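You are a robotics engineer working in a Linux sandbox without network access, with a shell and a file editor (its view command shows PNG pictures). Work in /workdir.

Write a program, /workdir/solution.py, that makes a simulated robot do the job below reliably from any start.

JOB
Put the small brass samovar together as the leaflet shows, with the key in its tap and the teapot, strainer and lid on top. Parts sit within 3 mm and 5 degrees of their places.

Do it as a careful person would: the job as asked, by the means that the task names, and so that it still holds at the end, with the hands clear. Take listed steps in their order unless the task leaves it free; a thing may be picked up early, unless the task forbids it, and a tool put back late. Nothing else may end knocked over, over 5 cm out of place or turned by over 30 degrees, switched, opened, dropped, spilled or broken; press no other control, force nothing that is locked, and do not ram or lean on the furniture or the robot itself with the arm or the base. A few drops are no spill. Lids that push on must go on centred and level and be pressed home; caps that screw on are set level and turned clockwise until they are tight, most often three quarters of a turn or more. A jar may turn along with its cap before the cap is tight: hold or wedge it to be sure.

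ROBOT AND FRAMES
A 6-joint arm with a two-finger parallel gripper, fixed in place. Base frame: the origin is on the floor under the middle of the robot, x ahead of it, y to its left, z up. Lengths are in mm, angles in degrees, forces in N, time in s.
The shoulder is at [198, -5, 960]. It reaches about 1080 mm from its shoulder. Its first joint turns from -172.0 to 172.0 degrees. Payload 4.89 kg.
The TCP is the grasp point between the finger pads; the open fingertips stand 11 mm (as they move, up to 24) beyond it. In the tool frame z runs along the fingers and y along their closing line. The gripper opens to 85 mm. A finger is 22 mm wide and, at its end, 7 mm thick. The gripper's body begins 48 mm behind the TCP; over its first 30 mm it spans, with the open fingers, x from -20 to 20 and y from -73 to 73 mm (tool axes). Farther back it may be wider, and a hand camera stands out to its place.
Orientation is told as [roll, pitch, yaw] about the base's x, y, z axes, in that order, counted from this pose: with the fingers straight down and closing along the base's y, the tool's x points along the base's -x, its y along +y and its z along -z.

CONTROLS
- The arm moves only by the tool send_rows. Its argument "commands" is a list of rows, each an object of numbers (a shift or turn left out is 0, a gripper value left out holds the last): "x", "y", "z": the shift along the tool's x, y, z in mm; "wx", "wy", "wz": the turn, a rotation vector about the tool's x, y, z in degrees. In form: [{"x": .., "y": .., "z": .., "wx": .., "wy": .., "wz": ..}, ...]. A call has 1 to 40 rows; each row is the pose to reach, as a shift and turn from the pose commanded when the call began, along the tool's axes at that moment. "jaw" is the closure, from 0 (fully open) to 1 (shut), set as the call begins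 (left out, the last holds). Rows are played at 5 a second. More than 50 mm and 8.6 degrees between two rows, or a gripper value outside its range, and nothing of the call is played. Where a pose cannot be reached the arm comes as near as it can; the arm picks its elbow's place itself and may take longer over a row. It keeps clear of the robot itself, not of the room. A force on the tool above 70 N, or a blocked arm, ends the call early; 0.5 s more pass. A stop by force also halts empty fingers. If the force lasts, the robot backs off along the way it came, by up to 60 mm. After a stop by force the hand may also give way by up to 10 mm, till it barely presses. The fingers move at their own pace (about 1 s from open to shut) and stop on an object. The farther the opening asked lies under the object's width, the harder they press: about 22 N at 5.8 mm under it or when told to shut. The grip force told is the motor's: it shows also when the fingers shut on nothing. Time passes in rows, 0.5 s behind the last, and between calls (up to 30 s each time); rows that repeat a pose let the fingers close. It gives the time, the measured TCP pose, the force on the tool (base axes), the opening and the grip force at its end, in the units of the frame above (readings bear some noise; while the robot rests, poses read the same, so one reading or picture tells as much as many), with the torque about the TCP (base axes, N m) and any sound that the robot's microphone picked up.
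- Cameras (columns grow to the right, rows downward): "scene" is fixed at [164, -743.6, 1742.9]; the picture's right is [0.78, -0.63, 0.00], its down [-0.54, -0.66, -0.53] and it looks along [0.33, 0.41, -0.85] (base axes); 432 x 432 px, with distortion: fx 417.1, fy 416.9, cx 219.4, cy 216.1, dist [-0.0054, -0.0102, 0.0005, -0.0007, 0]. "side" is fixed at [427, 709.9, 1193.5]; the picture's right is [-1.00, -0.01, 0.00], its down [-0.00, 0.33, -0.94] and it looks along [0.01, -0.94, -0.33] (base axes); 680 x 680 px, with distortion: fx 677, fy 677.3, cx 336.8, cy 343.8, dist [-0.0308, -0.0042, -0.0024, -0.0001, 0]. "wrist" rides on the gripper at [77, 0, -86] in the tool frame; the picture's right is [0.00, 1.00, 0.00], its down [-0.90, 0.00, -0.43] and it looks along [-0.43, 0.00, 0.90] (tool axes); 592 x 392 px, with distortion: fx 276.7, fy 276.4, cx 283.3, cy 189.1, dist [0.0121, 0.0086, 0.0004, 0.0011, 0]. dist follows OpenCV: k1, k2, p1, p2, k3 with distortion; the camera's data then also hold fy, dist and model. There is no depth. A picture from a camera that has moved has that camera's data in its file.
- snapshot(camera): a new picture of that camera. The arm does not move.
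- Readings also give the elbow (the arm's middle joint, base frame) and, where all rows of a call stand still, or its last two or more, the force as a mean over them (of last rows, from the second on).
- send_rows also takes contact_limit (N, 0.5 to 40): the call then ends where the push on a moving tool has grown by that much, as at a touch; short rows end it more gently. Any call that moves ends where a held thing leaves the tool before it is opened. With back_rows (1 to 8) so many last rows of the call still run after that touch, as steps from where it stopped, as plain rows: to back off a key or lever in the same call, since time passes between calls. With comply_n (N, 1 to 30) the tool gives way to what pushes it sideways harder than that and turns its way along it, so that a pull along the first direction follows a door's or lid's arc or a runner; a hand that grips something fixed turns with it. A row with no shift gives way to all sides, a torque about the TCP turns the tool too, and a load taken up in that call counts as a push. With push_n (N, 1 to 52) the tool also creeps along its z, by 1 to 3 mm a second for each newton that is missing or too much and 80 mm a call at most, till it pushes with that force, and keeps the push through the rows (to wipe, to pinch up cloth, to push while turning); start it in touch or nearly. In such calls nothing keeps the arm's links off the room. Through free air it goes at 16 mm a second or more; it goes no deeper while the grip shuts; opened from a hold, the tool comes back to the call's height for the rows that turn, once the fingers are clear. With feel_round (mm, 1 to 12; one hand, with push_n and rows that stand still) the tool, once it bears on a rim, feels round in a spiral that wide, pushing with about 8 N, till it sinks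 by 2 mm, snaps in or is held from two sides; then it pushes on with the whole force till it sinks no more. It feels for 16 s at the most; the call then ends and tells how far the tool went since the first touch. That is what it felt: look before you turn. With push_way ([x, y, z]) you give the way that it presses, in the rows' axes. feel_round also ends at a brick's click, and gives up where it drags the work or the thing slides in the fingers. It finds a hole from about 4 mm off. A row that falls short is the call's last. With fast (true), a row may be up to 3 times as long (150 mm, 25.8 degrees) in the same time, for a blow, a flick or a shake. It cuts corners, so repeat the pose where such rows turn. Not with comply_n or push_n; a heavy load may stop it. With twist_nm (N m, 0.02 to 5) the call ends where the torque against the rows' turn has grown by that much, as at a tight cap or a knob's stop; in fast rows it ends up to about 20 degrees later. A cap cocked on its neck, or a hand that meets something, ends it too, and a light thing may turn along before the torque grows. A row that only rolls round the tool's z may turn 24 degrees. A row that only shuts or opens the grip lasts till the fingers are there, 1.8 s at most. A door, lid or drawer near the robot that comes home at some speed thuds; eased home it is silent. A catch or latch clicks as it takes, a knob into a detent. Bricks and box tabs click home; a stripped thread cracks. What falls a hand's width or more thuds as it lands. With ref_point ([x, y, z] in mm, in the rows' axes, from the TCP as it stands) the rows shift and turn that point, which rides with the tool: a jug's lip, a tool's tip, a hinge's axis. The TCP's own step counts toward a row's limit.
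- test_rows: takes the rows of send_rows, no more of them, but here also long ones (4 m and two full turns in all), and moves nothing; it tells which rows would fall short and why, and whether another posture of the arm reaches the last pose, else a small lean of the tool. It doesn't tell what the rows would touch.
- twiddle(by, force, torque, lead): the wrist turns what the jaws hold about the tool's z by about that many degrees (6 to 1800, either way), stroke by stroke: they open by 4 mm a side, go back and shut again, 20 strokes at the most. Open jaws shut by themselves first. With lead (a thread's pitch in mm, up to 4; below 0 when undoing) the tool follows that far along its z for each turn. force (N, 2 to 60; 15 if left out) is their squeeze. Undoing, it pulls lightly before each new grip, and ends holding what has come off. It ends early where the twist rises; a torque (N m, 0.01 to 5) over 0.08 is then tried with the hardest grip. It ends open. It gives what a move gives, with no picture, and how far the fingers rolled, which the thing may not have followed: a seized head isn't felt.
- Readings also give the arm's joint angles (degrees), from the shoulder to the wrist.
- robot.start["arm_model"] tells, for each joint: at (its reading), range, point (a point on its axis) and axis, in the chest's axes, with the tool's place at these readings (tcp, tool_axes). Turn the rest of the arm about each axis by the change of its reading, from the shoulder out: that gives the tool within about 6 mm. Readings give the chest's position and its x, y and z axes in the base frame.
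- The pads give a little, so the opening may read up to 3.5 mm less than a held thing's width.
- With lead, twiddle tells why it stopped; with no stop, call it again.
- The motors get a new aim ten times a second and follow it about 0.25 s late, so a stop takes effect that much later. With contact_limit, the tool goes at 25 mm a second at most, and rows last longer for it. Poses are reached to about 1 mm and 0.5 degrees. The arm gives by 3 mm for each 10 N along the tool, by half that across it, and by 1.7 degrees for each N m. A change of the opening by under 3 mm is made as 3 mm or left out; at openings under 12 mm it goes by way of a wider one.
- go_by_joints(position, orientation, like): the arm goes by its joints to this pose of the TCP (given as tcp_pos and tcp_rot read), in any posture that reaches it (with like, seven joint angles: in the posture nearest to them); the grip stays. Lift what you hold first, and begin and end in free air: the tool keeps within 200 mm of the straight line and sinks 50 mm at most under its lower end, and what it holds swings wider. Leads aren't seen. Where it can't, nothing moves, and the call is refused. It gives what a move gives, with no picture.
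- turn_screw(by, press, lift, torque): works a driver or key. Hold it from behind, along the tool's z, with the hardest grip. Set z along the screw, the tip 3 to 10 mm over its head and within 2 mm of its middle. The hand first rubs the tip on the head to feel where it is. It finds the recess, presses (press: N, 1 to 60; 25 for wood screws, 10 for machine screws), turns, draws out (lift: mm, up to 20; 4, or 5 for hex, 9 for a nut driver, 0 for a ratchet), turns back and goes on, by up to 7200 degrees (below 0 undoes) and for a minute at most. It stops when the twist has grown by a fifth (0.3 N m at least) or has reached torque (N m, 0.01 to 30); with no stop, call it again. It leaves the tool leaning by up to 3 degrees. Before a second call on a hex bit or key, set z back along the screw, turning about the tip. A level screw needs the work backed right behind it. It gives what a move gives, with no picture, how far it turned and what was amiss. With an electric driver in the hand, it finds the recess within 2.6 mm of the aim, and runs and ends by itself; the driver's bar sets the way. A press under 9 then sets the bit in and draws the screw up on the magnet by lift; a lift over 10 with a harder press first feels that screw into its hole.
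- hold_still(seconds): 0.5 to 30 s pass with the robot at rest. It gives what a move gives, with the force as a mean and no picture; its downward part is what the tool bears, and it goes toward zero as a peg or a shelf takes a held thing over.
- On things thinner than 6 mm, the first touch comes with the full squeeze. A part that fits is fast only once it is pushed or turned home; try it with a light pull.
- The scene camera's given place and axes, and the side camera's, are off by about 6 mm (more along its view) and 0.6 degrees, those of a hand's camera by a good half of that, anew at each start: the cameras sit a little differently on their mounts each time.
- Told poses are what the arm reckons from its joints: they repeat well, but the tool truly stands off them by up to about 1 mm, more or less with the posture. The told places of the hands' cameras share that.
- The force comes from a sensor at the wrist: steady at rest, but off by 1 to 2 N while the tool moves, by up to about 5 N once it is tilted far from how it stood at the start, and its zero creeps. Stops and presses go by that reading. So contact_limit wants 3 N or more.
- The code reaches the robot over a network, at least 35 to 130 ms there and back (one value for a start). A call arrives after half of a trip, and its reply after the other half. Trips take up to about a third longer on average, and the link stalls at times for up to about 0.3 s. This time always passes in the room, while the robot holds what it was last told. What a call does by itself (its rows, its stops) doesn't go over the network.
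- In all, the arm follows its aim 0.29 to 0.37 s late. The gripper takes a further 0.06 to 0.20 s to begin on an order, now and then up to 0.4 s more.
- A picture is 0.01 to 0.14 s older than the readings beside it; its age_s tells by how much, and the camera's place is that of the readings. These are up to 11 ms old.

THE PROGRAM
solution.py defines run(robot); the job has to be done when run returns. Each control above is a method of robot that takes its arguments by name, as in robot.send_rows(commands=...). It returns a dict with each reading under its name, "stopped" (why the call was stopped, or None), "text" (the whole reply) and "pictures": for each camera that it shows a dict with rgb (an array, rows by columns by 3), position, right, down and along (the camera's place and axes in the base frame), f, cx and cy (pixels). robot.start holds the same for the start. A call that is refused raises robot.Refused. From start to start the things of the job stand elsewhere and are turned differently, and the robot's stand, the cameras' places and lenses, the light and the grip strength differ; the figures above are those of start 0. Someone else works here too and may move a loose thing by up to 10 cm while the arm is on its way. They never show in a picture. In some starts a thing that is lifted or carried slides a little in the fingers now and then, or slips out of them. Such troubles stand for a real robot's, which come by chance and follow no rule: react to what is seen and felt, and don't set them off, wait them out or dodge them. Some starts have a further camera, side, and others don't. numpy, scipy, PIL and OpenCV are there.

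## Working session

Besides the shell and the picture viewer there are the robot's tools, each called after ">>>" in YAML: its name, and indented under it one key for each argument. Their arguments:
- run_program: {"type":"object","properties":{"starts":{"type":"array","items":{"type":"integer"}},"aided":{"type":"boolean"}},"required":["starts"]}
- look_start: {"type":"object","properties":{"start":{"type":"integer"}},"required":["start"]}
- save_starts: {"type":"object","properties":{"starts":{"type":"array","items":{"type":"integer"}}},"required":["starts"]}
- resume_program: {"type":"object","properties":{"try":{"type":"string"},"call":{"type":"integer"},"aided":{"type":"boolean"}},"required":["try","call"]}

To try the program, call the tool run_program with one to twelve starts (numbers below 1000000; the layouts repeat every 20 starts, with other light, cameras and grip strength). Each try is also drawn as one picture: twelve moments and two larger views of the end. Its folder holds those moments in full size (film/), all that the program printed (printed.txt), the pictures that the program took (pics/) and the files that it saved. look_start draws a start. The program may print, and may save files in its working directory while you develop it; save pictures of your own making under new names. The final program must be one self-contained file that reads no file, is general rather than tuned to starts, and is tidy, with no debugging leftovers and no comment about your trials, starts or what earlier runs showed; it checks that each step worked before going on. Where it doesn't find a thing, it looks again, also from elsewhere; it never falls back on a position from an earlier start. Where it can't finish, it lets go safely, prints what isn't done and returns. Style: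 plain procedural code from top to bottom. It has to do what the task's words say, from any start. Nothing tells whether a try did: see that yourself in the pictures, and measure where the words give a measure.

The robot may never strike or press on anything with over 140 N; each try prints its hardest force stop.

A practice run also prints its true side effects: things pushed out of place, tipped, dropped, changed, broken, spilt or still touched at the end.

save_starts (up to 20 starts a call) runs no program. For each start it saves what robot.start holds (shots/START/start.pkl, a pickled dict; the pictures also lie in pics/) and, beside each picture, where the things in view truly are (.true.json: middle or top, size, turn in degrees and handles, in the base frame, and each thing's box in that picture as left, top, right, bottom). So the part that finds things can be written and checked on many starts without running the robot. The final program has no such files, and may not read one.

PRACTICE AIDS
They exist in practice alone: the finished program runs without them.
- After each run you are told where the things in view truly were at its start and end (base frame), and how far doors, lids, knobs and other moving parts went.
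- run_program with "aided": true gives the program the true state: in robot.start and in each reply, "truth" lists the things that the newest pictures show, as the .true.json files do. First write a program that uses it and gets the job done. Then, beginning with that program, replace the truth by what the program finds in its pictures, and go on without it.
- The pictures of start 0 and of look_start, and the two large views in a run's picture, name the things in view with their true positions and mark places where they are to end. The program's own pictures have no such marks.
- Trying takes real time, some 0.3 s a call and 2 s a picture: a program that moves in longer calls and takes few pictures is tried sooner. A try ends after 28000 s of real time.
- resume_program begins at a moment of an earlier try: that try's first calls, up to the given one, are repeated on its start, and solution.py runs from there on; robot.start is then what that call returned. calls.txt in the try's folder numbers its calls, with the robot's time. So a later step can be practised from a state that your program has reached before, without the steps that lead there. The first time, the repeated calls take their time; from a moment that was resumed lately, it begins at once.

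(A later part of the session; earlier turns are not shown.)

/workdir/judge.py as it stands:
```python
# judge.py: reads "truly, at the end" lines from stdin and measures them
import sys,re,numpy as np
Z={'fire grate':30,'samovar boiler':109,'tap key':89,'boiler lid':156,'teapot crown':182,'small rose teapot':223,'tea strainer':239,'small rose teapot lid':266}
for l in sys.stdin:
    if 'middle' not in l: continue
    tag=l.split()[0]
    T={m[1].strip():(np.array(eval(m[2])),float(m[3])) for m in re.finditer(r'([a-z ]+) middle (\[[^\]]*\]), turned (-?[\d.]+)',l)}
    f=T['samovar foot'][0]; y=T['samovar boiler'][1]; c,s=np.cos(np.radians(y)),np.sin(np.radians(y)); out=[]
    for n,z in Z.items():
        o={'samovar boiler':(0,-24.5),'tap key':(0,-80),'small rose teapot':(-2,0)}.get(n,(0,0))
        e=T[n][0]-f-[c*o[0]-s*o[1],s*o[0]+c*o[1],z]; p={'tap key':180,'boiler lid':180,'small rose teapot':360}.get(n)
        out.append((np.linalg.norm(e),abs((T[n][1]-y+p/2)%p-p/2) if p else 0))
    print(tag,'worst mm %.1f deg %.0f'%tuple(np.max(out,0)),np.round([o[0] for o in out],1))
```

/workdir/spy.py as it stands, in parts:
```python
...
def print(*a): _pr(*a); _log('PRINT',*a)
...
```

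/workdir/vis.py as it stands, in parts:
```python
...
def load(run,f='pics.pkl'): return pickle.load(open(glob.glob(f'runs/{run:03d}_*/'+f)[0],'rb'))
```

View /tmp/ends.png

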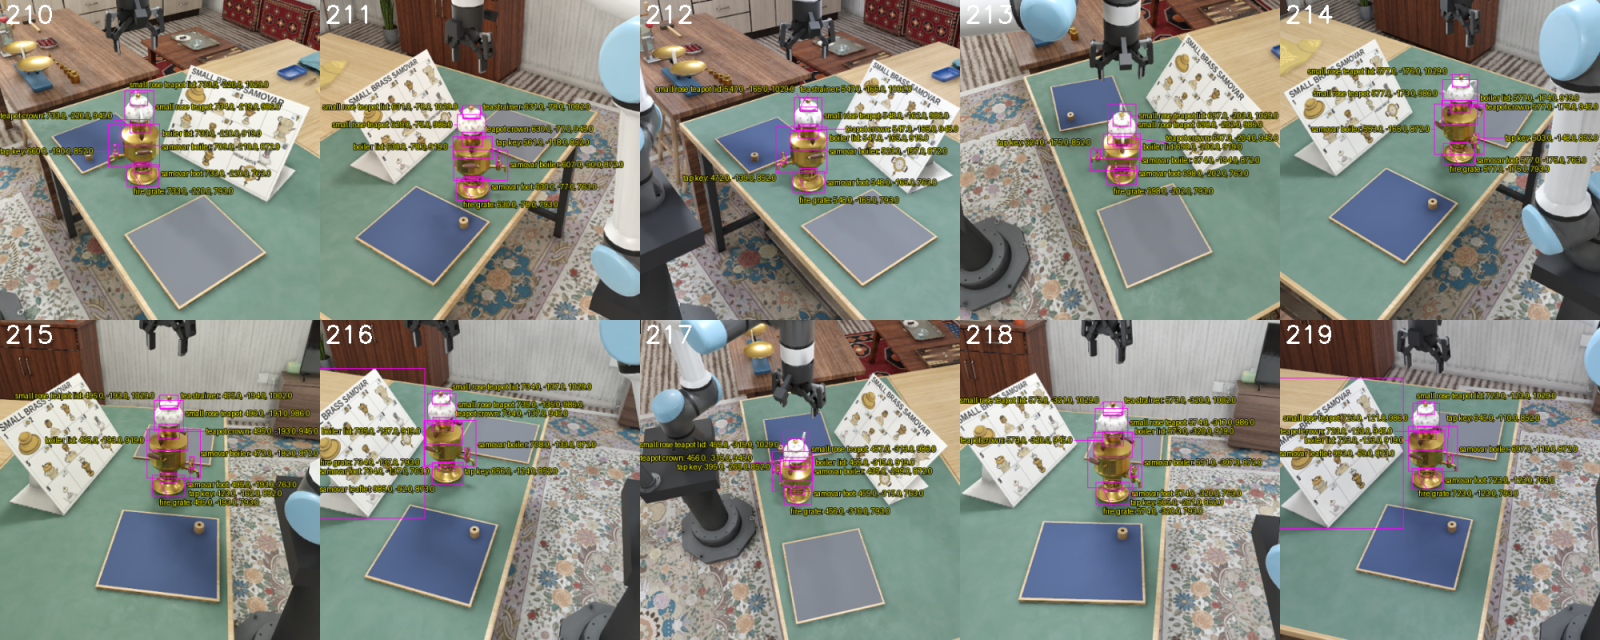

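>>> run_program:
  starts: [220,221,222,223,224,225,226,227,228,229]
  aided: false

```text
start 220: the program ran to its end; ended at 530 s after 277 calls; force stops 0; side effects: none; picture: runs/035_start220/film.png
truly, at the start (base frame, mm): samovar foot middle [617.0, -257.0, 763.0], turned 7.0 degrees; fire grate middle [408.0, -433.0, 763.0], turned 145.0 degrees; samovar boiler middle [444.0, 132.0, 819.0], turned -72.0 degrees; tap key middle [444.0, -68.0, 774.0], turned 157.0 degrees; boiler lid middle [550.0, -427.0, 768.0], turned -80.0 degrees; teapot crown middle [572.0, -100.0, 767.0], turned 168.0 degrees; small rose teapot middle [468.0, -654.0, 781.0], turned 97.0 degrees; tea strainer middle [556.0, -641.0, 767.0], turned -91.0 degrees; small rose teapot lid middle [646.0, -700.0, 761.0], turned -42.0 degrees
truly, at the end (base frame, mm): samovar foot middle [617.0, -257.0, 763.0], turned 7.0 degrees; fire grate middle [617.0, -258.0, 793.0], turned 149.0 degrees; samovar boiler middle [594.0, -249.0, 872.0], turned -111.0 degrees; tap key middle [544.0, -230.0, 852.0], turned 69.0 degrees; boiler lid middle [618.0, -257.0, 919.0], turned -111.0 degrees; teapot crown middle [617.0, -258.0, 945.0], turned 127.0 degrees; small rose teapot middle [617.0, -256.0, 986.0], turned -111.0 degrees; tea strainer middle [616.0, -258.0, 1002.0], turned -61.0 degrees; small rose teapot lid middle [616.0, -259.0, 1029.0], turned -27.0 degrees; samovar leaflet middle [841.0, -264.0, 873.0], turned -98.0 degrees
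The samovar is put together.

start 221: the program ran to its end; ended at 551 s after 277 calls; force stops 0; side effects: none; picture: runs/035_start221/film.png
truly, at the start (base frame, mm): samovar foot middle [644.0, -333.0, 763.0], turned -10.0 degrees; fire grate middle [396.0, -456.0, 763.0], turned 111.0 degrees; samovar boiler middle [633.0, 91.0, 819.0], turned 49.0 degrees; tap key middle [447.0, 148.0, 765.0], turned -14.0 degrees; boiler lid middle [610.0, -490.0, 768.0], turned -90.0 degrees; teapot crown middle [560.0, -133.0, 763.0], turned 22.0 degrees; small rose teapot middle [446.0, -657.0, 781.0], turned 16.0 degrees; tea strainer middle [565.0, -635.0, 767.0], turned -90.0 degrees; small rose teapot lid middle [643.0, -588.0, 765.0], turned 89.0 degrees; grey felt board middle [550.0, -550.0, 744.0], turned -90.0 degrees
truly, at the end (base frame, mm): samovar foot middle [644.0, -333.0, 763.0], turned -10.0 degrees; fire grate middle [644.0, -334.0, 793.0], turned 71.0 degrees; samovar boiler middle [628.0, -314.0, 872.0], turned -140.0 degrees; tap key middle [594.0, -274.0, 852.0], turned -140.0 degrees; boiler lid middle [644.0, -334.0, 919.0], turned 40.0 degrees; teapot crown middle [644.0, -334.0, 945.0], turned 129.0 degrees; small rose teapot middle [646.0, -333.0, 986.0], turned -140.0 degrees; tea strainer middle [644.0, -334.0, 1002.0], turned -70.0 degrees; small rose teapot lid middle [644.0, -333.0, 1029.0], turned 108.0 degrees; samovar leaflet middle [867.0, -174.0, 873.0], turned -90.0 degrees
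The samovar is put together.

start 222: the program ran to its end; ended at 524 s after 278 calls; force stops 0; side effects: none; picture: runs/035_start222/film.png
truly, at the start (base frame, mm): samovar foot middle [651.0, -240.0, 763.0], turned -168.0 degrees; fire grate middle [508.0, -458.0, 766.0], turned 175.0 degrees; samovar boiler middle [627.0, -9.0, 819.0], turned 142.0 degrees; tap key middle [463.0, 56.0, 774.0], turned -107.0 degrees; boiler lid middle [610.0, -440.0, 768.0], turned -90.0 degrees; teapot crown middle [451.0, 167.0, 767.0], turned 42.0 degrees; small rose teapot middle [440.0, -604.0, 781.0], turned 169.0 degrees; tea strainer middle [561.0, -652.0, 758.0], turned -126.0 degrees; small rose teapot lid middle [650.0, -618.0, 765.0], turned 105.0 degrees; blue felt board middle [560.0, 42.0, 755.0], turned -96.0 degrees
truly, at the end (base frame, mm): samovar foot middle [651.0, -240.0, 763.0], turned -168.0 degrees; fire grate middle [652.0, -240.0, 793.0], turned 155.0 degrees; samovar boiler middle [628.0, -231.0, 872.0], turned -110.0 degrees; tap key middle [577.0, -214.0, 852.0], turned -110.0 degrees; boiler lid middle [651.0, -240.0, 919.0], turned -109.0 degrees; teapot crown middle [652.0, -240.0, 945.0], turned -25.0 degrees; small rose teapot middle [652.0, -238.0, 986.0], turned -110.0 degrees; tea strainer middle [652.0, -241.0, 1002.0], turned -105.0 degrees; small rose teapot lid middle [651.0, -240.0, 1029.0], turned 135.0 degrees; samovar leaflet middle [873.0, -154.0, 873.0], turned -86.0 degrees
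The samovar is put together.

start 223: the program ran to its end; ended at 538 s after 278 calls; force stops 0; side effects: none; picture: runs/035_start223/film.png
truly, at the start (base frame, mm): samovar foot middle [576.0, -309.0, 763.0], turned -21.0 degrees; fire grate middle [407.0, -489.0, 764.0], turned 125.0 degrees; samovar boiler middle [580.0, 72.0, 819.0], turned -174.0 degrees; tap key middle [440.0, -3.0, 774.0], turned 108.0 degrees; boiler lid middle [564.0, -457.0, 766.0], turned -92.0 degrees; teapot crown middle [405.0, 100.0, 765.0], turned -130.0 degrees; small rose teapot middle [440.0, -695.0, 781.0], turned 139.0 degrees; tea strainer middle [565.0, -685.0, 767.0], turned -90.0 degrees; small rose teapot lid middle [617.0, -596.0, 765.0], turned -106.0 degrees; blue felt board middle [552.0, 18.0, 755.0], turned -91.0 degrees; samovar leaflet middle [844.0, -233.0, 873.0], turned -96.0 degrees
truly, at the end (base frame, mm): samovar foot middle [576.0, -309.0, 763.0], turned -21.0 degrees; fire grate middle [577.0, -310.0, 793.0], turned 101.0 degrees; samovar boiler middle [559.0, -290.0, 872.0], turned -139.0 degrees; tap key middle [524.0, -250.0, 852.0], turned 41.0 degrees; boiler lid middle [576.0, -309.0, 919.0], turned 41.0 degrees; teapot crown middle [576.0, -309.0, 945.0], turned -130.0 degrees; small rose teapot middle [577.0, -308.0, 986.0], turned -138.0 degrees; tea strainer middle [575.0, -309.0, 1002.0], turned -88.0 degrees; small rose teapot lid middle [576.0, -309.0, 1029.0], turned -84.0 degrees; samovar leaflet middle [844.0, -233.0, 873.0], turned -96.0 degrees
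The samovar is put together.

start 224: the program ran to its end; ended at 630 s after 317 calls; force stops 0; side effects: none; picture: runs/035_start224/film.png
truly, at the start (base frame, mm): samovar foot middle [566.0, -251.0, 763.0], turned 22.0 degrees; fire grate middle [470.0, -478.0, 766.0], turned -98.0 degrees; samovar boiler middle [631.0, 49.0, 819.0], turned -78.0 degrees; tap key middle [573.0, -133.0, 765.0], turned 78.0 degrees; boiler lid middle [628.0, -462.0, 768.0], turned 117.0 degrees; teapot crown middle [485.0, 34.0, 767.0], turned 18.0 degrees; small rose teapot middle [524.0, -617.0, 781.0], turned -90.0 degrees; tea strainer middle [611.0, -691.0, 767.0], turned -132.0 degrees; small rose teapot lid middle [704.0, -678.0, 765.0], turned -147.0 degrees
truly, at the end (base frame, mm): samovar foot middle [566.0, -251.0, 763.0], turned 22.0 degrees; fire grate middle [566.0, -252.0, 793.0], turned -83.0 degrees; samovar boiler middle [550.0, -233.0, 872.0], turned -140.0 degrees; tap key middle [515.0, -193.0, 852.0], turned 40.0 degrees; boiler lid middle [566.0, -252.0, 919.0], turned -140.0 degrees; teapot crown middle [566.0, -252.0, 945.0], turned 63.0 degrees; small rose teapot middle [568.0, -251.0, 986.0], turned -139.0 degrees; tea strainer middle [567.0, -251.0, 1002.0], turned -115.0 degrees; small rose teapot lid middle [566.0, -251.0, 1029.0], turned -142.0 degrees
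Trying again: the crown slipped out of the fingers.
Trying again: the teapot has shifted in the hand.
The samovar is put together.

start 225: the program ran to its end; ended at 586 s after 299 calls; force stops 0; side effects: none; picture: runs/035_start225/film.png
truly, at the start (base frame, mm): samovar foot middle [688.0, -191.0, 763.0], turned -13.0 degrees; fire grate middle [542.0, -385.0, 766.0], turned -46.0 degrees; samovar boiler middle [731.0, 214.0, 819.0], turned 127.0 degrees; tap key middle [531.0, 24.0, 774.0], turned 114.0 degrees; boiler lid middle [710.0, -440.0, 768.0], turned -90.0 degrees; teapot crown middle [514.0, 208.0, 763.0], turned -55.0 degrees; small rose teapot middle [577.0, -609.0, 781.0], turned -102.0 degrees; tea strainer middle [678.0, -622.0, 767.0], turned 76.0 degrees; small rose teapot lid middle [761.0, -645.0, 760.0], turned 94.0 degrees; grey felt board middle [650.0, -500.0, 744.0], turned -90.0 degrees
truly, at the end (base frame, mm): samovar foot middle [688.0, -191.0, 763.0], turned -13.0 degrees; fire grate middle [687.0, -192.0, 793.0], turned -10.0 degrees; samovar boiler middle [663.0, -182.0, 872.0], turned -112.0 degrees; tap key middle [612.0, -162.0, 852.0], turned 69.0 degrees; boiler lid middle [687.0, -192.0, 919.0], turned -112.0 degrees; teapot crown middle [687.0, -191.0, 945.0], turned 125.0 degrees; small rose teapot middle [689.0, -189.0, 986.0], turned -111.0 degrees; tea strainer middle [688.0, -191.0, 1002.0], turned 102.0 degrees; small rose teapot lid middle [688.0, -191.0, 1029.0], turned 128.0 degrees; samovar leaflet middle [949.0, -250.0, 873.0], turned -89.0 degrees
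Trying again: the grate slipped out of the fingers.
The samovar is put together.

start 226: the program ran to its end; ended at 614 s after 294 calls; force stops 0; side effects: none; picture: runs/035_start226/film.png
truly, at the start (base frame, mm): samovar foot middle [464.0, -190.0, 763.0], turned -162.0 degrees; fire grate middle [350.0, -380.0, 764.0], turned 53.0 degrees; samovar boiler middle [588.0, 25.0, 819.0], turned 106.0 degrees; tap key middle [435.0, 125.0, 774.0], turned 15.0 degrees; boiler lid middle [497.0, -368.0, 768.0], turned -140.0 degrees; teapot crown middle [373.0, 208.0, 764.0], turned -11.0 degrees; small rose teapot middle [405.0, -634.0, 777.0], turned 75.0 degrees; tea strainer middle [508.0, -578.0, 767.0], turned -92.0 degrees; small rose teapot lid middle [579.0, -624.0, 765.0], turned -109.0 degrees; grey felt board middle [496.0, -492.0, 744.0], turned -92.0 degrees
truly, at the end (base frame, mm): samovar foot middle [464.0, -190.0, 763.0], turned -162.0 degrees; fire grate middle [464.0, -190.0, 793.0], turned 12.0 degrees; samovar boiler middle [441.0, -177.0, 872.0], turned -120.0 degrees; tap key middle [395.0, -150.0, 852.0], turned 60.0 degrees; boiler lid middle [464.0, -190.0, 919.0], turned -120.0 degrees; teapot crown middle [463.0, -190.0, 945.0], turned -79.0 degrees; small rose teapot middle [465.0, -188.0, 986.0], turned -120.0 degrees; tea strainer middle [463.0, -191.0, 1002.0], turned -71.0 degrees; small rose teapot lid middle [463.0, -191.0, 1029.0], turned -58.0 degrees
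Trying again: the boiler lid has shifted in the hand.
The samovar is put together.

start 227: the program ran to its end; ended at 558 s after 290 calls; force stops 0; side effects: none; picture: runs/035_start227/film.png
truly, at the start (base frame, mm): samovar foot middle [622.0, -228.0, 763.0], turned -59.0 degrees; fire grate middle [433.0, -406.0, 763.0], turned 165.0 degrees; samovar boiler middle [595.0, 54.0, 819.0], turned -79.0 degrees; tap key middle [457.0, -38.0, 774.0], turned -168.0 degrees; boiler lid middle [616.0, -412.0, 767.0], turned 126.0 degrees; teapot crown middle [416.0, 34.0, 764.0], turned -152.0 degrees; small rose teapot middle [434.0, -664.0, 781.0], turned -92.0 degrees; tea strainer middle [533.0, -599.0, 767.0], turned 34.0 degrees; small rose teapot lid middle [633.0, -669.0, 765.0], turned 88.0 degrees; grey felt board middle [550.0, -550.0, 744.0], turned -90.0 degrees
truly, at the end (base frame, mm): samovar foot middle [622.0, -228.0, 763.0], turned -59.0 degrees; fire grate middle [622.0, -228.0, 793.0], turned -145.0 degrees; samovar boiler middle [597.0, -219.0, 872.0], turned -110.0 degrees; tap key middle [547.0, -201.0, 852.0], turned -110.0 degrees; boiler lid middle [622.0, -229.0, 919.0], turned 70.0 degrees; teapot crown middle [622.0, -229.0, 945.0], turned 122.0 degrees; small rose teapot middle [622.0, -226.0, 986.0], turned -109.0 degrees; tea strainer middle [622.0, -229.0, 1002.0], turned 66.0 degrees; small rose teapot lid middle [622.0, -229.0, 1029.0], turned 118.0 degrees; samovar leaflet middle [878.0, -206.0, 873.0], turned -82.0 degrees
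The samovar is put together.

start 228: the program ran to its end; ended at 569 s after 279 calls; force stops 0; side effects: none; picture: runs/035_start228/film.png
truly, at the start (base frame, mm): samovar foot middle [603.0, -150.0, 763.0], turned 159.0 degrees; fire grate middle [478.0, -397.0, 766.0], turned 171.0 degrees; samovar boiler middle [597.0, 255.0, 819.0], turned 106.0 degrees; tap key middle [512.0, 93.0, 774.0], turned -88.0 degrees; boiler lid middle [649.0, -379.0, 768.0], turned -89.0 degrees; teapot crown middle [540.0, 4.0, 767.0], turned -43.0 degrees; small rose teapot middle [490.0, -572.0, 781.0], turned 172.0 degrees; tea strainer middle [608.0, -588.0, 762.0], turned -71.0 degrees; small rose teapot lid middle [691.0, -519.0, 765.0], turned -89.0 degrees; blue felt board middle [605.0, 116.0, 755.0], turned -104.0 degrees; samovar leaflet middle [930.0, -67.0, 873.0], turned -103.0 degrees
truly, at the end (base frame, mm): samovar foot middle [603.0, -150.0, 763.0], turned 159.0 degrees; fire grate middle [603.0, -149.0, 793.0], turned -149.0 degrees; samovar boiler middle [579.0, -141.0, 872.0], turned -110.0 degrees; tap key middle [529.0, -123.0, 852.0], turned -110.0 degrees; boiler lid middle [603.0, -149.0, 919.0], turned -110.0 degrees; teapot crown middle [602.0, -149.0, 945.0], turned -98.0 degrees; small rose teapot middle [602.0, -148.0, 986.0], turned -109.0 degrees; tea strainer middle [602.0, -150.0, 1002.0], turned -17.0 degrees; small rose teapot lid middle [602.0, -150.0, 1029.0], turned -73.0 degrees
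The samovar is put together.

start 229: the program ran to its end; ended at 544 s after 278 calls; force stops 0; side effects: none; picture: runs/035_start229/film.png
truly, at the start (base frame, mm): samovar foot middle [740.0, -196.0, 763.0], turned 20.0 degrees; fire grate middle [605.0, -317.0, 763.0], turned 103.0 degrees; samovar boiler middle [743.0, 176.0, 819.0], turned -114.0 degrees; tap key middle [641.0, 246.0, 774.0], turned 130.0 degrees; boiler lid middle [747.0, -357.0, 768.0], turned 19.0 degrees; teapot crown middle [647.0, 40.0, 765.0], turned -78.0 degrees; small rose teapot middle [634.0, -588.0, 781.0], turned 18.0 degrees; tea strainer middle [751.0, -593.0, 763.0], turned -172.0 degrees; small rose teapot lid middle [802.0, -495.0, 765.0], turned 23.0 degrees; blue felt board middle [706.0, 165.0, 755.0], turned -114.0 degrees
truly, at the end (base frame, mm): samovar foot middle [740.0, -196.0, 763.0], turned 20.0 degrees; fire grate middle [740.0, -196.0, 793.0], turned 158.0 degrees; samovar boiler middle [720.0, -179.0, 872.0], turned -130.0 degrees; tap key middle [680.0, -145.0, 852.0], turned 50.0 degrees; boiler lid middle [741.0, -196.0, 919.0], turned 50.0 degrees; teapot crown middle [741.0, -196.0, 945.0], turned -127.0 degrees; small rose teapot middle [742.0, -195.0, 986.0], turned -130.0 degrees; tea strainer middle [740.0, -196.0, 1002.0], turned -149.0 degrees; small rose teapot lid middle [741.0, -196.0, 1029.0], turned 39.0 degrees
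The samovar is put together.
```

```bash
cd /workdir && python3 judge.py <<'EOF'
220 : samovar foot middle [617.0, -257.0, 763.0], turned 7.0 degrees; fire grate middle [617.0, -258.0, 793.0], turned 149.0 degrees; samovar boiler middle [594.0, -249.0, 872.0], turned -111.0 degrees; tap key middle [544.0, -230.0, 852.0], turned 69.0 degrees; boiler lid middle [618.0, -257.0, 919.0], turned -111.0 degrees; teapot crown middle [617.0, -258.0, 945.0], turned 127.0 degrees; small rose teapot middle [617.0, -256.0, 986.0], turned -111.0 degrees; tea strainer middle [616.0, -258.0, 1002.0], turned -61.0 degrees; small rose teapot lid middle [616.0, -259.0, 1029.0], turned -27.0 degrees
221 : samovar foot middle [644.0, -333.0, 763.0], turned -10.0 degrees; fire grate middle [644.0, -334.0, 793.0], turned 71.0 degrees; samovar boiler middle [628.0, -314.0, 872.0], turned -140.0 degrees; tap key middle [594.0, -274.0, 852.0], turned -140.0 degrees; boiler lid middle [644.0, -334.0, 919.0], turned 40.0 degrees; teapot crown middle [644.0, -334.0, 945.0], turned 129.0 degrees; small rose teapot middle [646.0, -333.0, 986.0], turned -140.0 degrees; tea strainer middle [644.0, -334.0, 1002.0], turned -70.0 degrees; small rose teapot lid middle [644.0, -333.0, 1029.0], turned 108.0 degrees
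222 : samovar foot middle [651.0, -240.0, 763.0], turned -168.0 degrees; fire grate middle [652.0, -240.0, 793.0], turned 155.0 degrees; samovar boiler middle [628.0, -231.0, 872.0], turned -110.0 degrees; tap key middle [577.0, -214.0, 852.0], turned -110.0 degrees; boiler lid middle [651.0, -240.0, 919.0], turned -109.0 degrees; teapot crown middle [652.0, -240.0, 945.0], turned -25.0 degrees; small rose teapot middle [652.0, -238.0, 986.0], turned -110.0 degrees; tea strainer middle [652.0, -241.0, 1002.0], turned -105.0 degrees; small rose teapot lid middle [651.0, -240.0, 1029.0], turned 135.0 degrees
223 : samovar foot middle [576.0, -309.0, 763.0], turned -21.0 degrees; fire grate middle [577.0, -310.0, 793.0], turned 101.0 degrees; samovar boiler middle [559.0, -290.0, 872.0], turned -139.0 degrees; tap key middle [524.0, -250.0, 852.0], turned 41.0 degrees; boiler lid middle [576.0, -309.0, 919.0], turned 41.0 degrees; teapot crown middle [576.0, -309.0, 945.0], turned -130.0 degrees; small rose teapot middle [577.0, -308.0, 986.0], turned -138.0 degrees; tea strainer middle [575.0, -309.0, 1002.0], turned -88.0 degrees; small rose teapot lid middle [576.0, -309.0, 1029.0], turned -84.0 degrees
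224 : samovar foot middle [566.0, -251.0, 763.0], turned 22.0 degrees; fire grate middle [566.0, -252.0, 793.0], turned -83.0 degrees; samovar boiler middle [550.0, -233.0, 872.0], turned -140.0 degrees; tap key middle [515.0, -193.0, 852.0], turned 40.0 degrees; boiler lid middle [566.0, -252.0, 919.0], turned -140.0 degrees; teapot crown middle [566.0, -252.0, 945.0], turned 63.0 degrees; small rose teapot middle [568.0, -251.0, 986.0], turned -139.0 degrees; tea strainer middle [567.0, -251.0, 1002.0], turned -115.0 degrees; small rose teapot lid middle [566.0, -251.0, 1029.0], turned -142.0 degrees
225 : samovar foot middle [688.0, -191.0, 763.0], turned -13.0 degrees; fire grate middle [687.0, -192.0, 793.0], turned -10.0 degrees; samovar boiler middle [663.0, -182.0, 872.0], turned -112.0 degrees; tap key middle [612.0, -162.0, 852.0], turned 69.0 degrees; boiler lid middle [687.0, -192.0, 919.0], turned -112.0 degrees; teapot crown middle [687.0, -191.0, 945.0], turned 125.0 degrees; small rose teapot middle [689.0, -189.0, 986.0], turned -111.0 degrees; tea strainer middle [688.0, -191.0, 1002.0], turned 102.0 degrees; small rose teapot lid middle [688.0, -191.0, 1029.0], turned 128.0 degrees
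226 : samovar foot middle [464.0, -190.0, 763.0], turned -162.0 degrees; fire grate middle [464.0, -190.0, 793.0], turned 12.0 degrees; samovar boiler middle [441.0, -177.0, 872.0], turned -120.0 degrees; tap key middle [395.0, -150.0, 852.0], turned 60.0 degrees; boiler lid middle [464.0, -190.0, 919.0], turned -120.0 degrees; teapot crown middle [463.0, -190.0, 945.0], turned -79.0 degrees; small rose teapot middle [465.0, -188.0, 986.0], turned -120.0 degrees; tea strainer middle [463.0, -191.0, 1002.0], turned -71.0 degrees; small rose teapot lid middle [463.0, -191.0, 1029.0], turned -58.0 degrees
227 : samovar foot middle [622.0, -228.0, 763.0], turned -59.0 degrees; fire grate middle [622.0, -228.0, 793.0], turned -145.0 degrees; samovar boiler middle [597.0, -219.0, 872.0], turned -110.0 degrees; tap key middle [547.0, -201.0, 852.0], turned -110.0 degrees; boiler lid middle [622.0, -229.0, 919.0], turned 70.0 degrees; teapot crown middle [622.0, -229.0, 945.0], turned 122.0 degrees; small rose teapot middle [622.0, -226.0, 986.0], turned -109.0 degrees; tea strainer middle [622.0, -229.0, 1002.0], turned 66.0 degrees; small rose teapot lid middle [622.0, -229.0, 1029.0], turned 118.0 degrees
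228 : samovar foot middle [603.0, -150.0, 763.0], turned 159.0 degrees; fire grate middle [603.0, -149.0, 793.0], turned -149.0 degrees; samovar boiler middle [579.0, -141.0, 872.0], turned -110.0 degrees; tap key middle [529.0, -123.0, 852.0], turned -110.0 degrees; boiler lid middle [603.0, -149.0, 919.0], turned -110.0 degrees; teapot crown middle [602.0, -149.0, 945.0], turned -98.0 degrees; small rose teapot middle [602.0, -148.0, 986.0], turned -109.0 degrees; tea strainer middle [602.0, -150.0, 1002.0], turned -17.0 degrees; small rose teapot lid middle [602.0, -150.0, 1029.0], turned -73.0 degrees
229 : samovar foot middle [740.0, -196.0, 763.0], turned 20.0 degrees; fire grate middle [740.0, -196.0, 793.0], turned 158.0 degrees; samovar boiler middle [720.0, -179.0, 872.0], turned -130.0 degrees; tap key middle [680.0, -145.0, 852.0], turned 50.0 degrees; boiler lid middle [741.0, -196.0, 919.0], turned 50.0 degrees; teapot crown middle [741.0, -196.0, 945.0], turned -127.0 degrees; small rose teapot middle [742.0, -195.0, 986.0], turned -130.0 degrees; tea strainer middle [740.0, -196.0, 1002.0], turned -149.0 degrees; small rose teapot lid middle [741.0, -196.0, 1029.0], turned 39.0 degrees
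EOF
cmp solution.py runs/035_start229/solution.py && cmp solution.py runs/034_start210/solution.py && echo "same file in both batches"
grep -nE "truth|pickle|open\(|imwrite|\.save" solution.py
grep -H "Trying again" runs/03[45]_start*/printed.txt
python3 - <<'EOF'
import cv2,numpy as np
tiles=[]
for k in range(220,230):
    im=cv2.imread(f'runs/035_start{k}/film.png')[600:1000,120:520].copy()
    cv2.putText(im,str(k),(6,28),0,1,(255,255,255),2); tiles.append(cv2.resize(im,(320,320),interpolation=cv2.INTER_AREA))
cv2.imwrite('/tmp/ends2.png',np.vstack([np.hstack(tiles[:5]),np.hstack(tiles[5:])]))
EOF
```

```text
220 worst mm 2.4 deg 0 [1.  0.8 2.4 1.  1.  1.1 1.4 2.2]
221 worst mm 2.7 deg 0 [1.  0.3 2.7 1.  1.  1.4 1.  0. ]
222 worst mm 1.8 deg 1 [1.  0.6 1.8 0.  1.  0.3 1.4 0. ]
223 worst mm 1.5 deg 1 [1.4 1.1 1.5 0.  0.  0.6 1.  0. ]
224 worst mm 3.3 deg 1 [1.  0.8 3.3 1.  1.  1.4 1.  0. ]
225 worst mm 2.3 deg 1 [1.4 2.3 2.1 1.4 1.  0.3 0.  0. ]
226 worst mm 1.9 deg 0 [0.  1.9 0.3 0.  1.  0.3 1.4 1.4]
227 worst mm 2.1 deg 1 [0.  2.1 0.4 1.  1.  0.7 1.  1. ]
228 worst mm 1.7 deg 1 [1.  1.2 1.2 1.  1.4 1.7 1.  1. ]
229 worst mm 1.8 deg 0 [0.  1.8 1.4 1.  1.  0.9 0.  1. ]
same file in both batches
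runs/034_start211/printed.txt:Trying again: the boiler slipped out of the fingers.
runs/034_start211/printed.txt:Trying again: the key slipped out of the fingers.
runs/034_start213/printed.txt:Trying again: the boiler has shifted in the hand.
runs/034_start213/printed.txt:Trying again: the crown slipped out of the fingers.
runs/034_start213/printed.txt:Trying again: the crown slipped out of the fingers.
runs/034_start216/printed.txt:Trying again: the grate slipped out of the fingers.
runs/034_start216/printed.txt:Trying again: the crown slipped out of the fingers.
runs/034_start219/printed.txt:Trying again: the crown slipped out of the fingers.
runs/035_start224/printed.txt:Trying again: the crown slipped out of the fingers.
runs/035_start224/printed.txt:Trying again: the teapot has shifted in the hand.
runs/035_start225/printed.txt:Trying again: the grate slipped out of the fingers.
runs/035_start226/printed.txt:Trying again: the boiler lid has shifted in the hand.
```

```bash
cd /workdir && f=$(ls shots/*/pics/*scene.true.json shots/*/*.true.json 2>/dev/null | head -1); echo $f; python3 - "$f" <<'EOF'
import json,sys,glob,numpy as np
d=json.load(open(sys.argv[1])); L=d if isinstance(d,list) else d.get('things',d)
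for t in (L if isinstance(L,list) else L.items()):
    s=json.dumps(t)
    if any(k in s for k in ('samovar boiler','tap key','samovar foot')): print(s[:500])
# start, foot, boiler middle, yaw, key
R=np.array([
(210,733,-220,709,-210,-113,660,-190),(211,630,-77,607,-90,-60,561,-118),(212,548,-165,523,-157,-109,472,-139),
(213,698,-202,674,-194,-111,624,-175),(214,577,-175,553,-165,-109,503,-148),(215,495,-193,472,-182,-112,423,-162),
(216,734,-137,708,-133,-100,656,-124),(217,455,-315,435,-299,-130,395,-265),(218,574,-320,551,-307,-120,505,-281),
(219,723,-123,697,-119,-100,645,-110),(220,617,-257,594,-249,-111,544,-230),(221,644,-333,628,-314,-140,594,-274),
(222,651,-240,628,-231,-110,577,-214),(223,576,-309,559,-290,-139,524,-250),(224,566,-251,550,-233,-140,515,-193),
(225,688,-191,663,-182,-112,612,-162),(226,464,-190,441,-177,-120,395,-150),(227,622,-228,597,-219,-110,547,-201),
(228,603,-150,579,-141,-110,529,-123),(229,740,-196,720,-179,-130,680,-145)],float)
a=np.radians(R[:,5]-90); u=np.c_[np.cos(a),np.sin(a)]; v=np.c_[-u[:,1],u[:,0]]
for n,D in (('boiler-foot',R[:,3:5]-R[:,1:3]),('key-boiler',R[:,6:8]-R[:,3:5]),('key-foot',R[:,6:8]-R[:,1:3])):
    P=np.c_[(D*u).sum(1),(D*v).sum(1)]; print(n,'mean',P.mean(0).round(2),'sd',P.std(0).round(2),'224:',P[14].round(1),
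      'worst from (mean,0): %.1f'%np.linalg.norm(P-[P[:,0].mean(),0],axis=1).max())
EOF
```

```text
shots/0/pics/000_scene.true.json
{"name": "samovar foot", "centre": [617.0, -257.0, 763.0], "size": [104.0, 104.0, 46.0], "yaw": 7.0, "tilt": 0, "foot_top_z": [740.0, 786.0], "box": [212, 193, 249, 223]}
{"name": "samovar boiler", "centre": [444.0, 132.0, 819.0], "size": [172.0, 160.0, 140.0], "yaw": -72.0, "tilt": 0, "foot_top_z": [749.0, 889.0], "box": [80, 113, 132, 171]}
{"name": "tap key", "centre": [444.0, -68.0, 774.0], "size": [30.0, 15.0, 50.0], "yaw": 157.0, "tilt": 0, "foot_top_z": [749.0, 799.0], "box": [136, 186, 146, 197]}
boiler-foot mean [25.74  0.13] sd [0.74 0.72] 224: [24.1  0.7] worst from (mean,0): 1.8
key-boiler mean [53.19  0.29] sd [0.57 0.52] 224: [53.1  1.1] worst from (mean,0): 1.7
key-foot mean [78.93  0.42] sd [0.98 0.87] 224: [77.2  1.8] worst from (mean,0): 2.9
```

View /tmp/ends2.png

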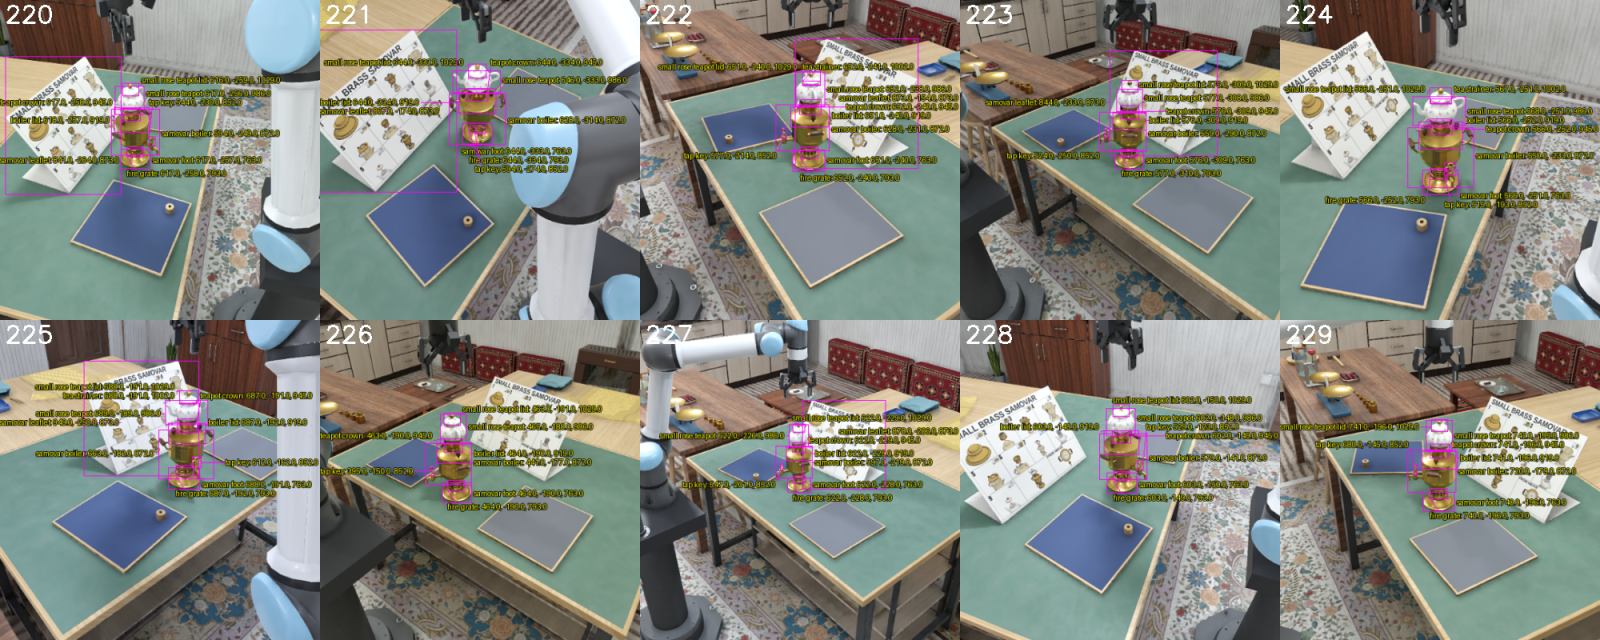

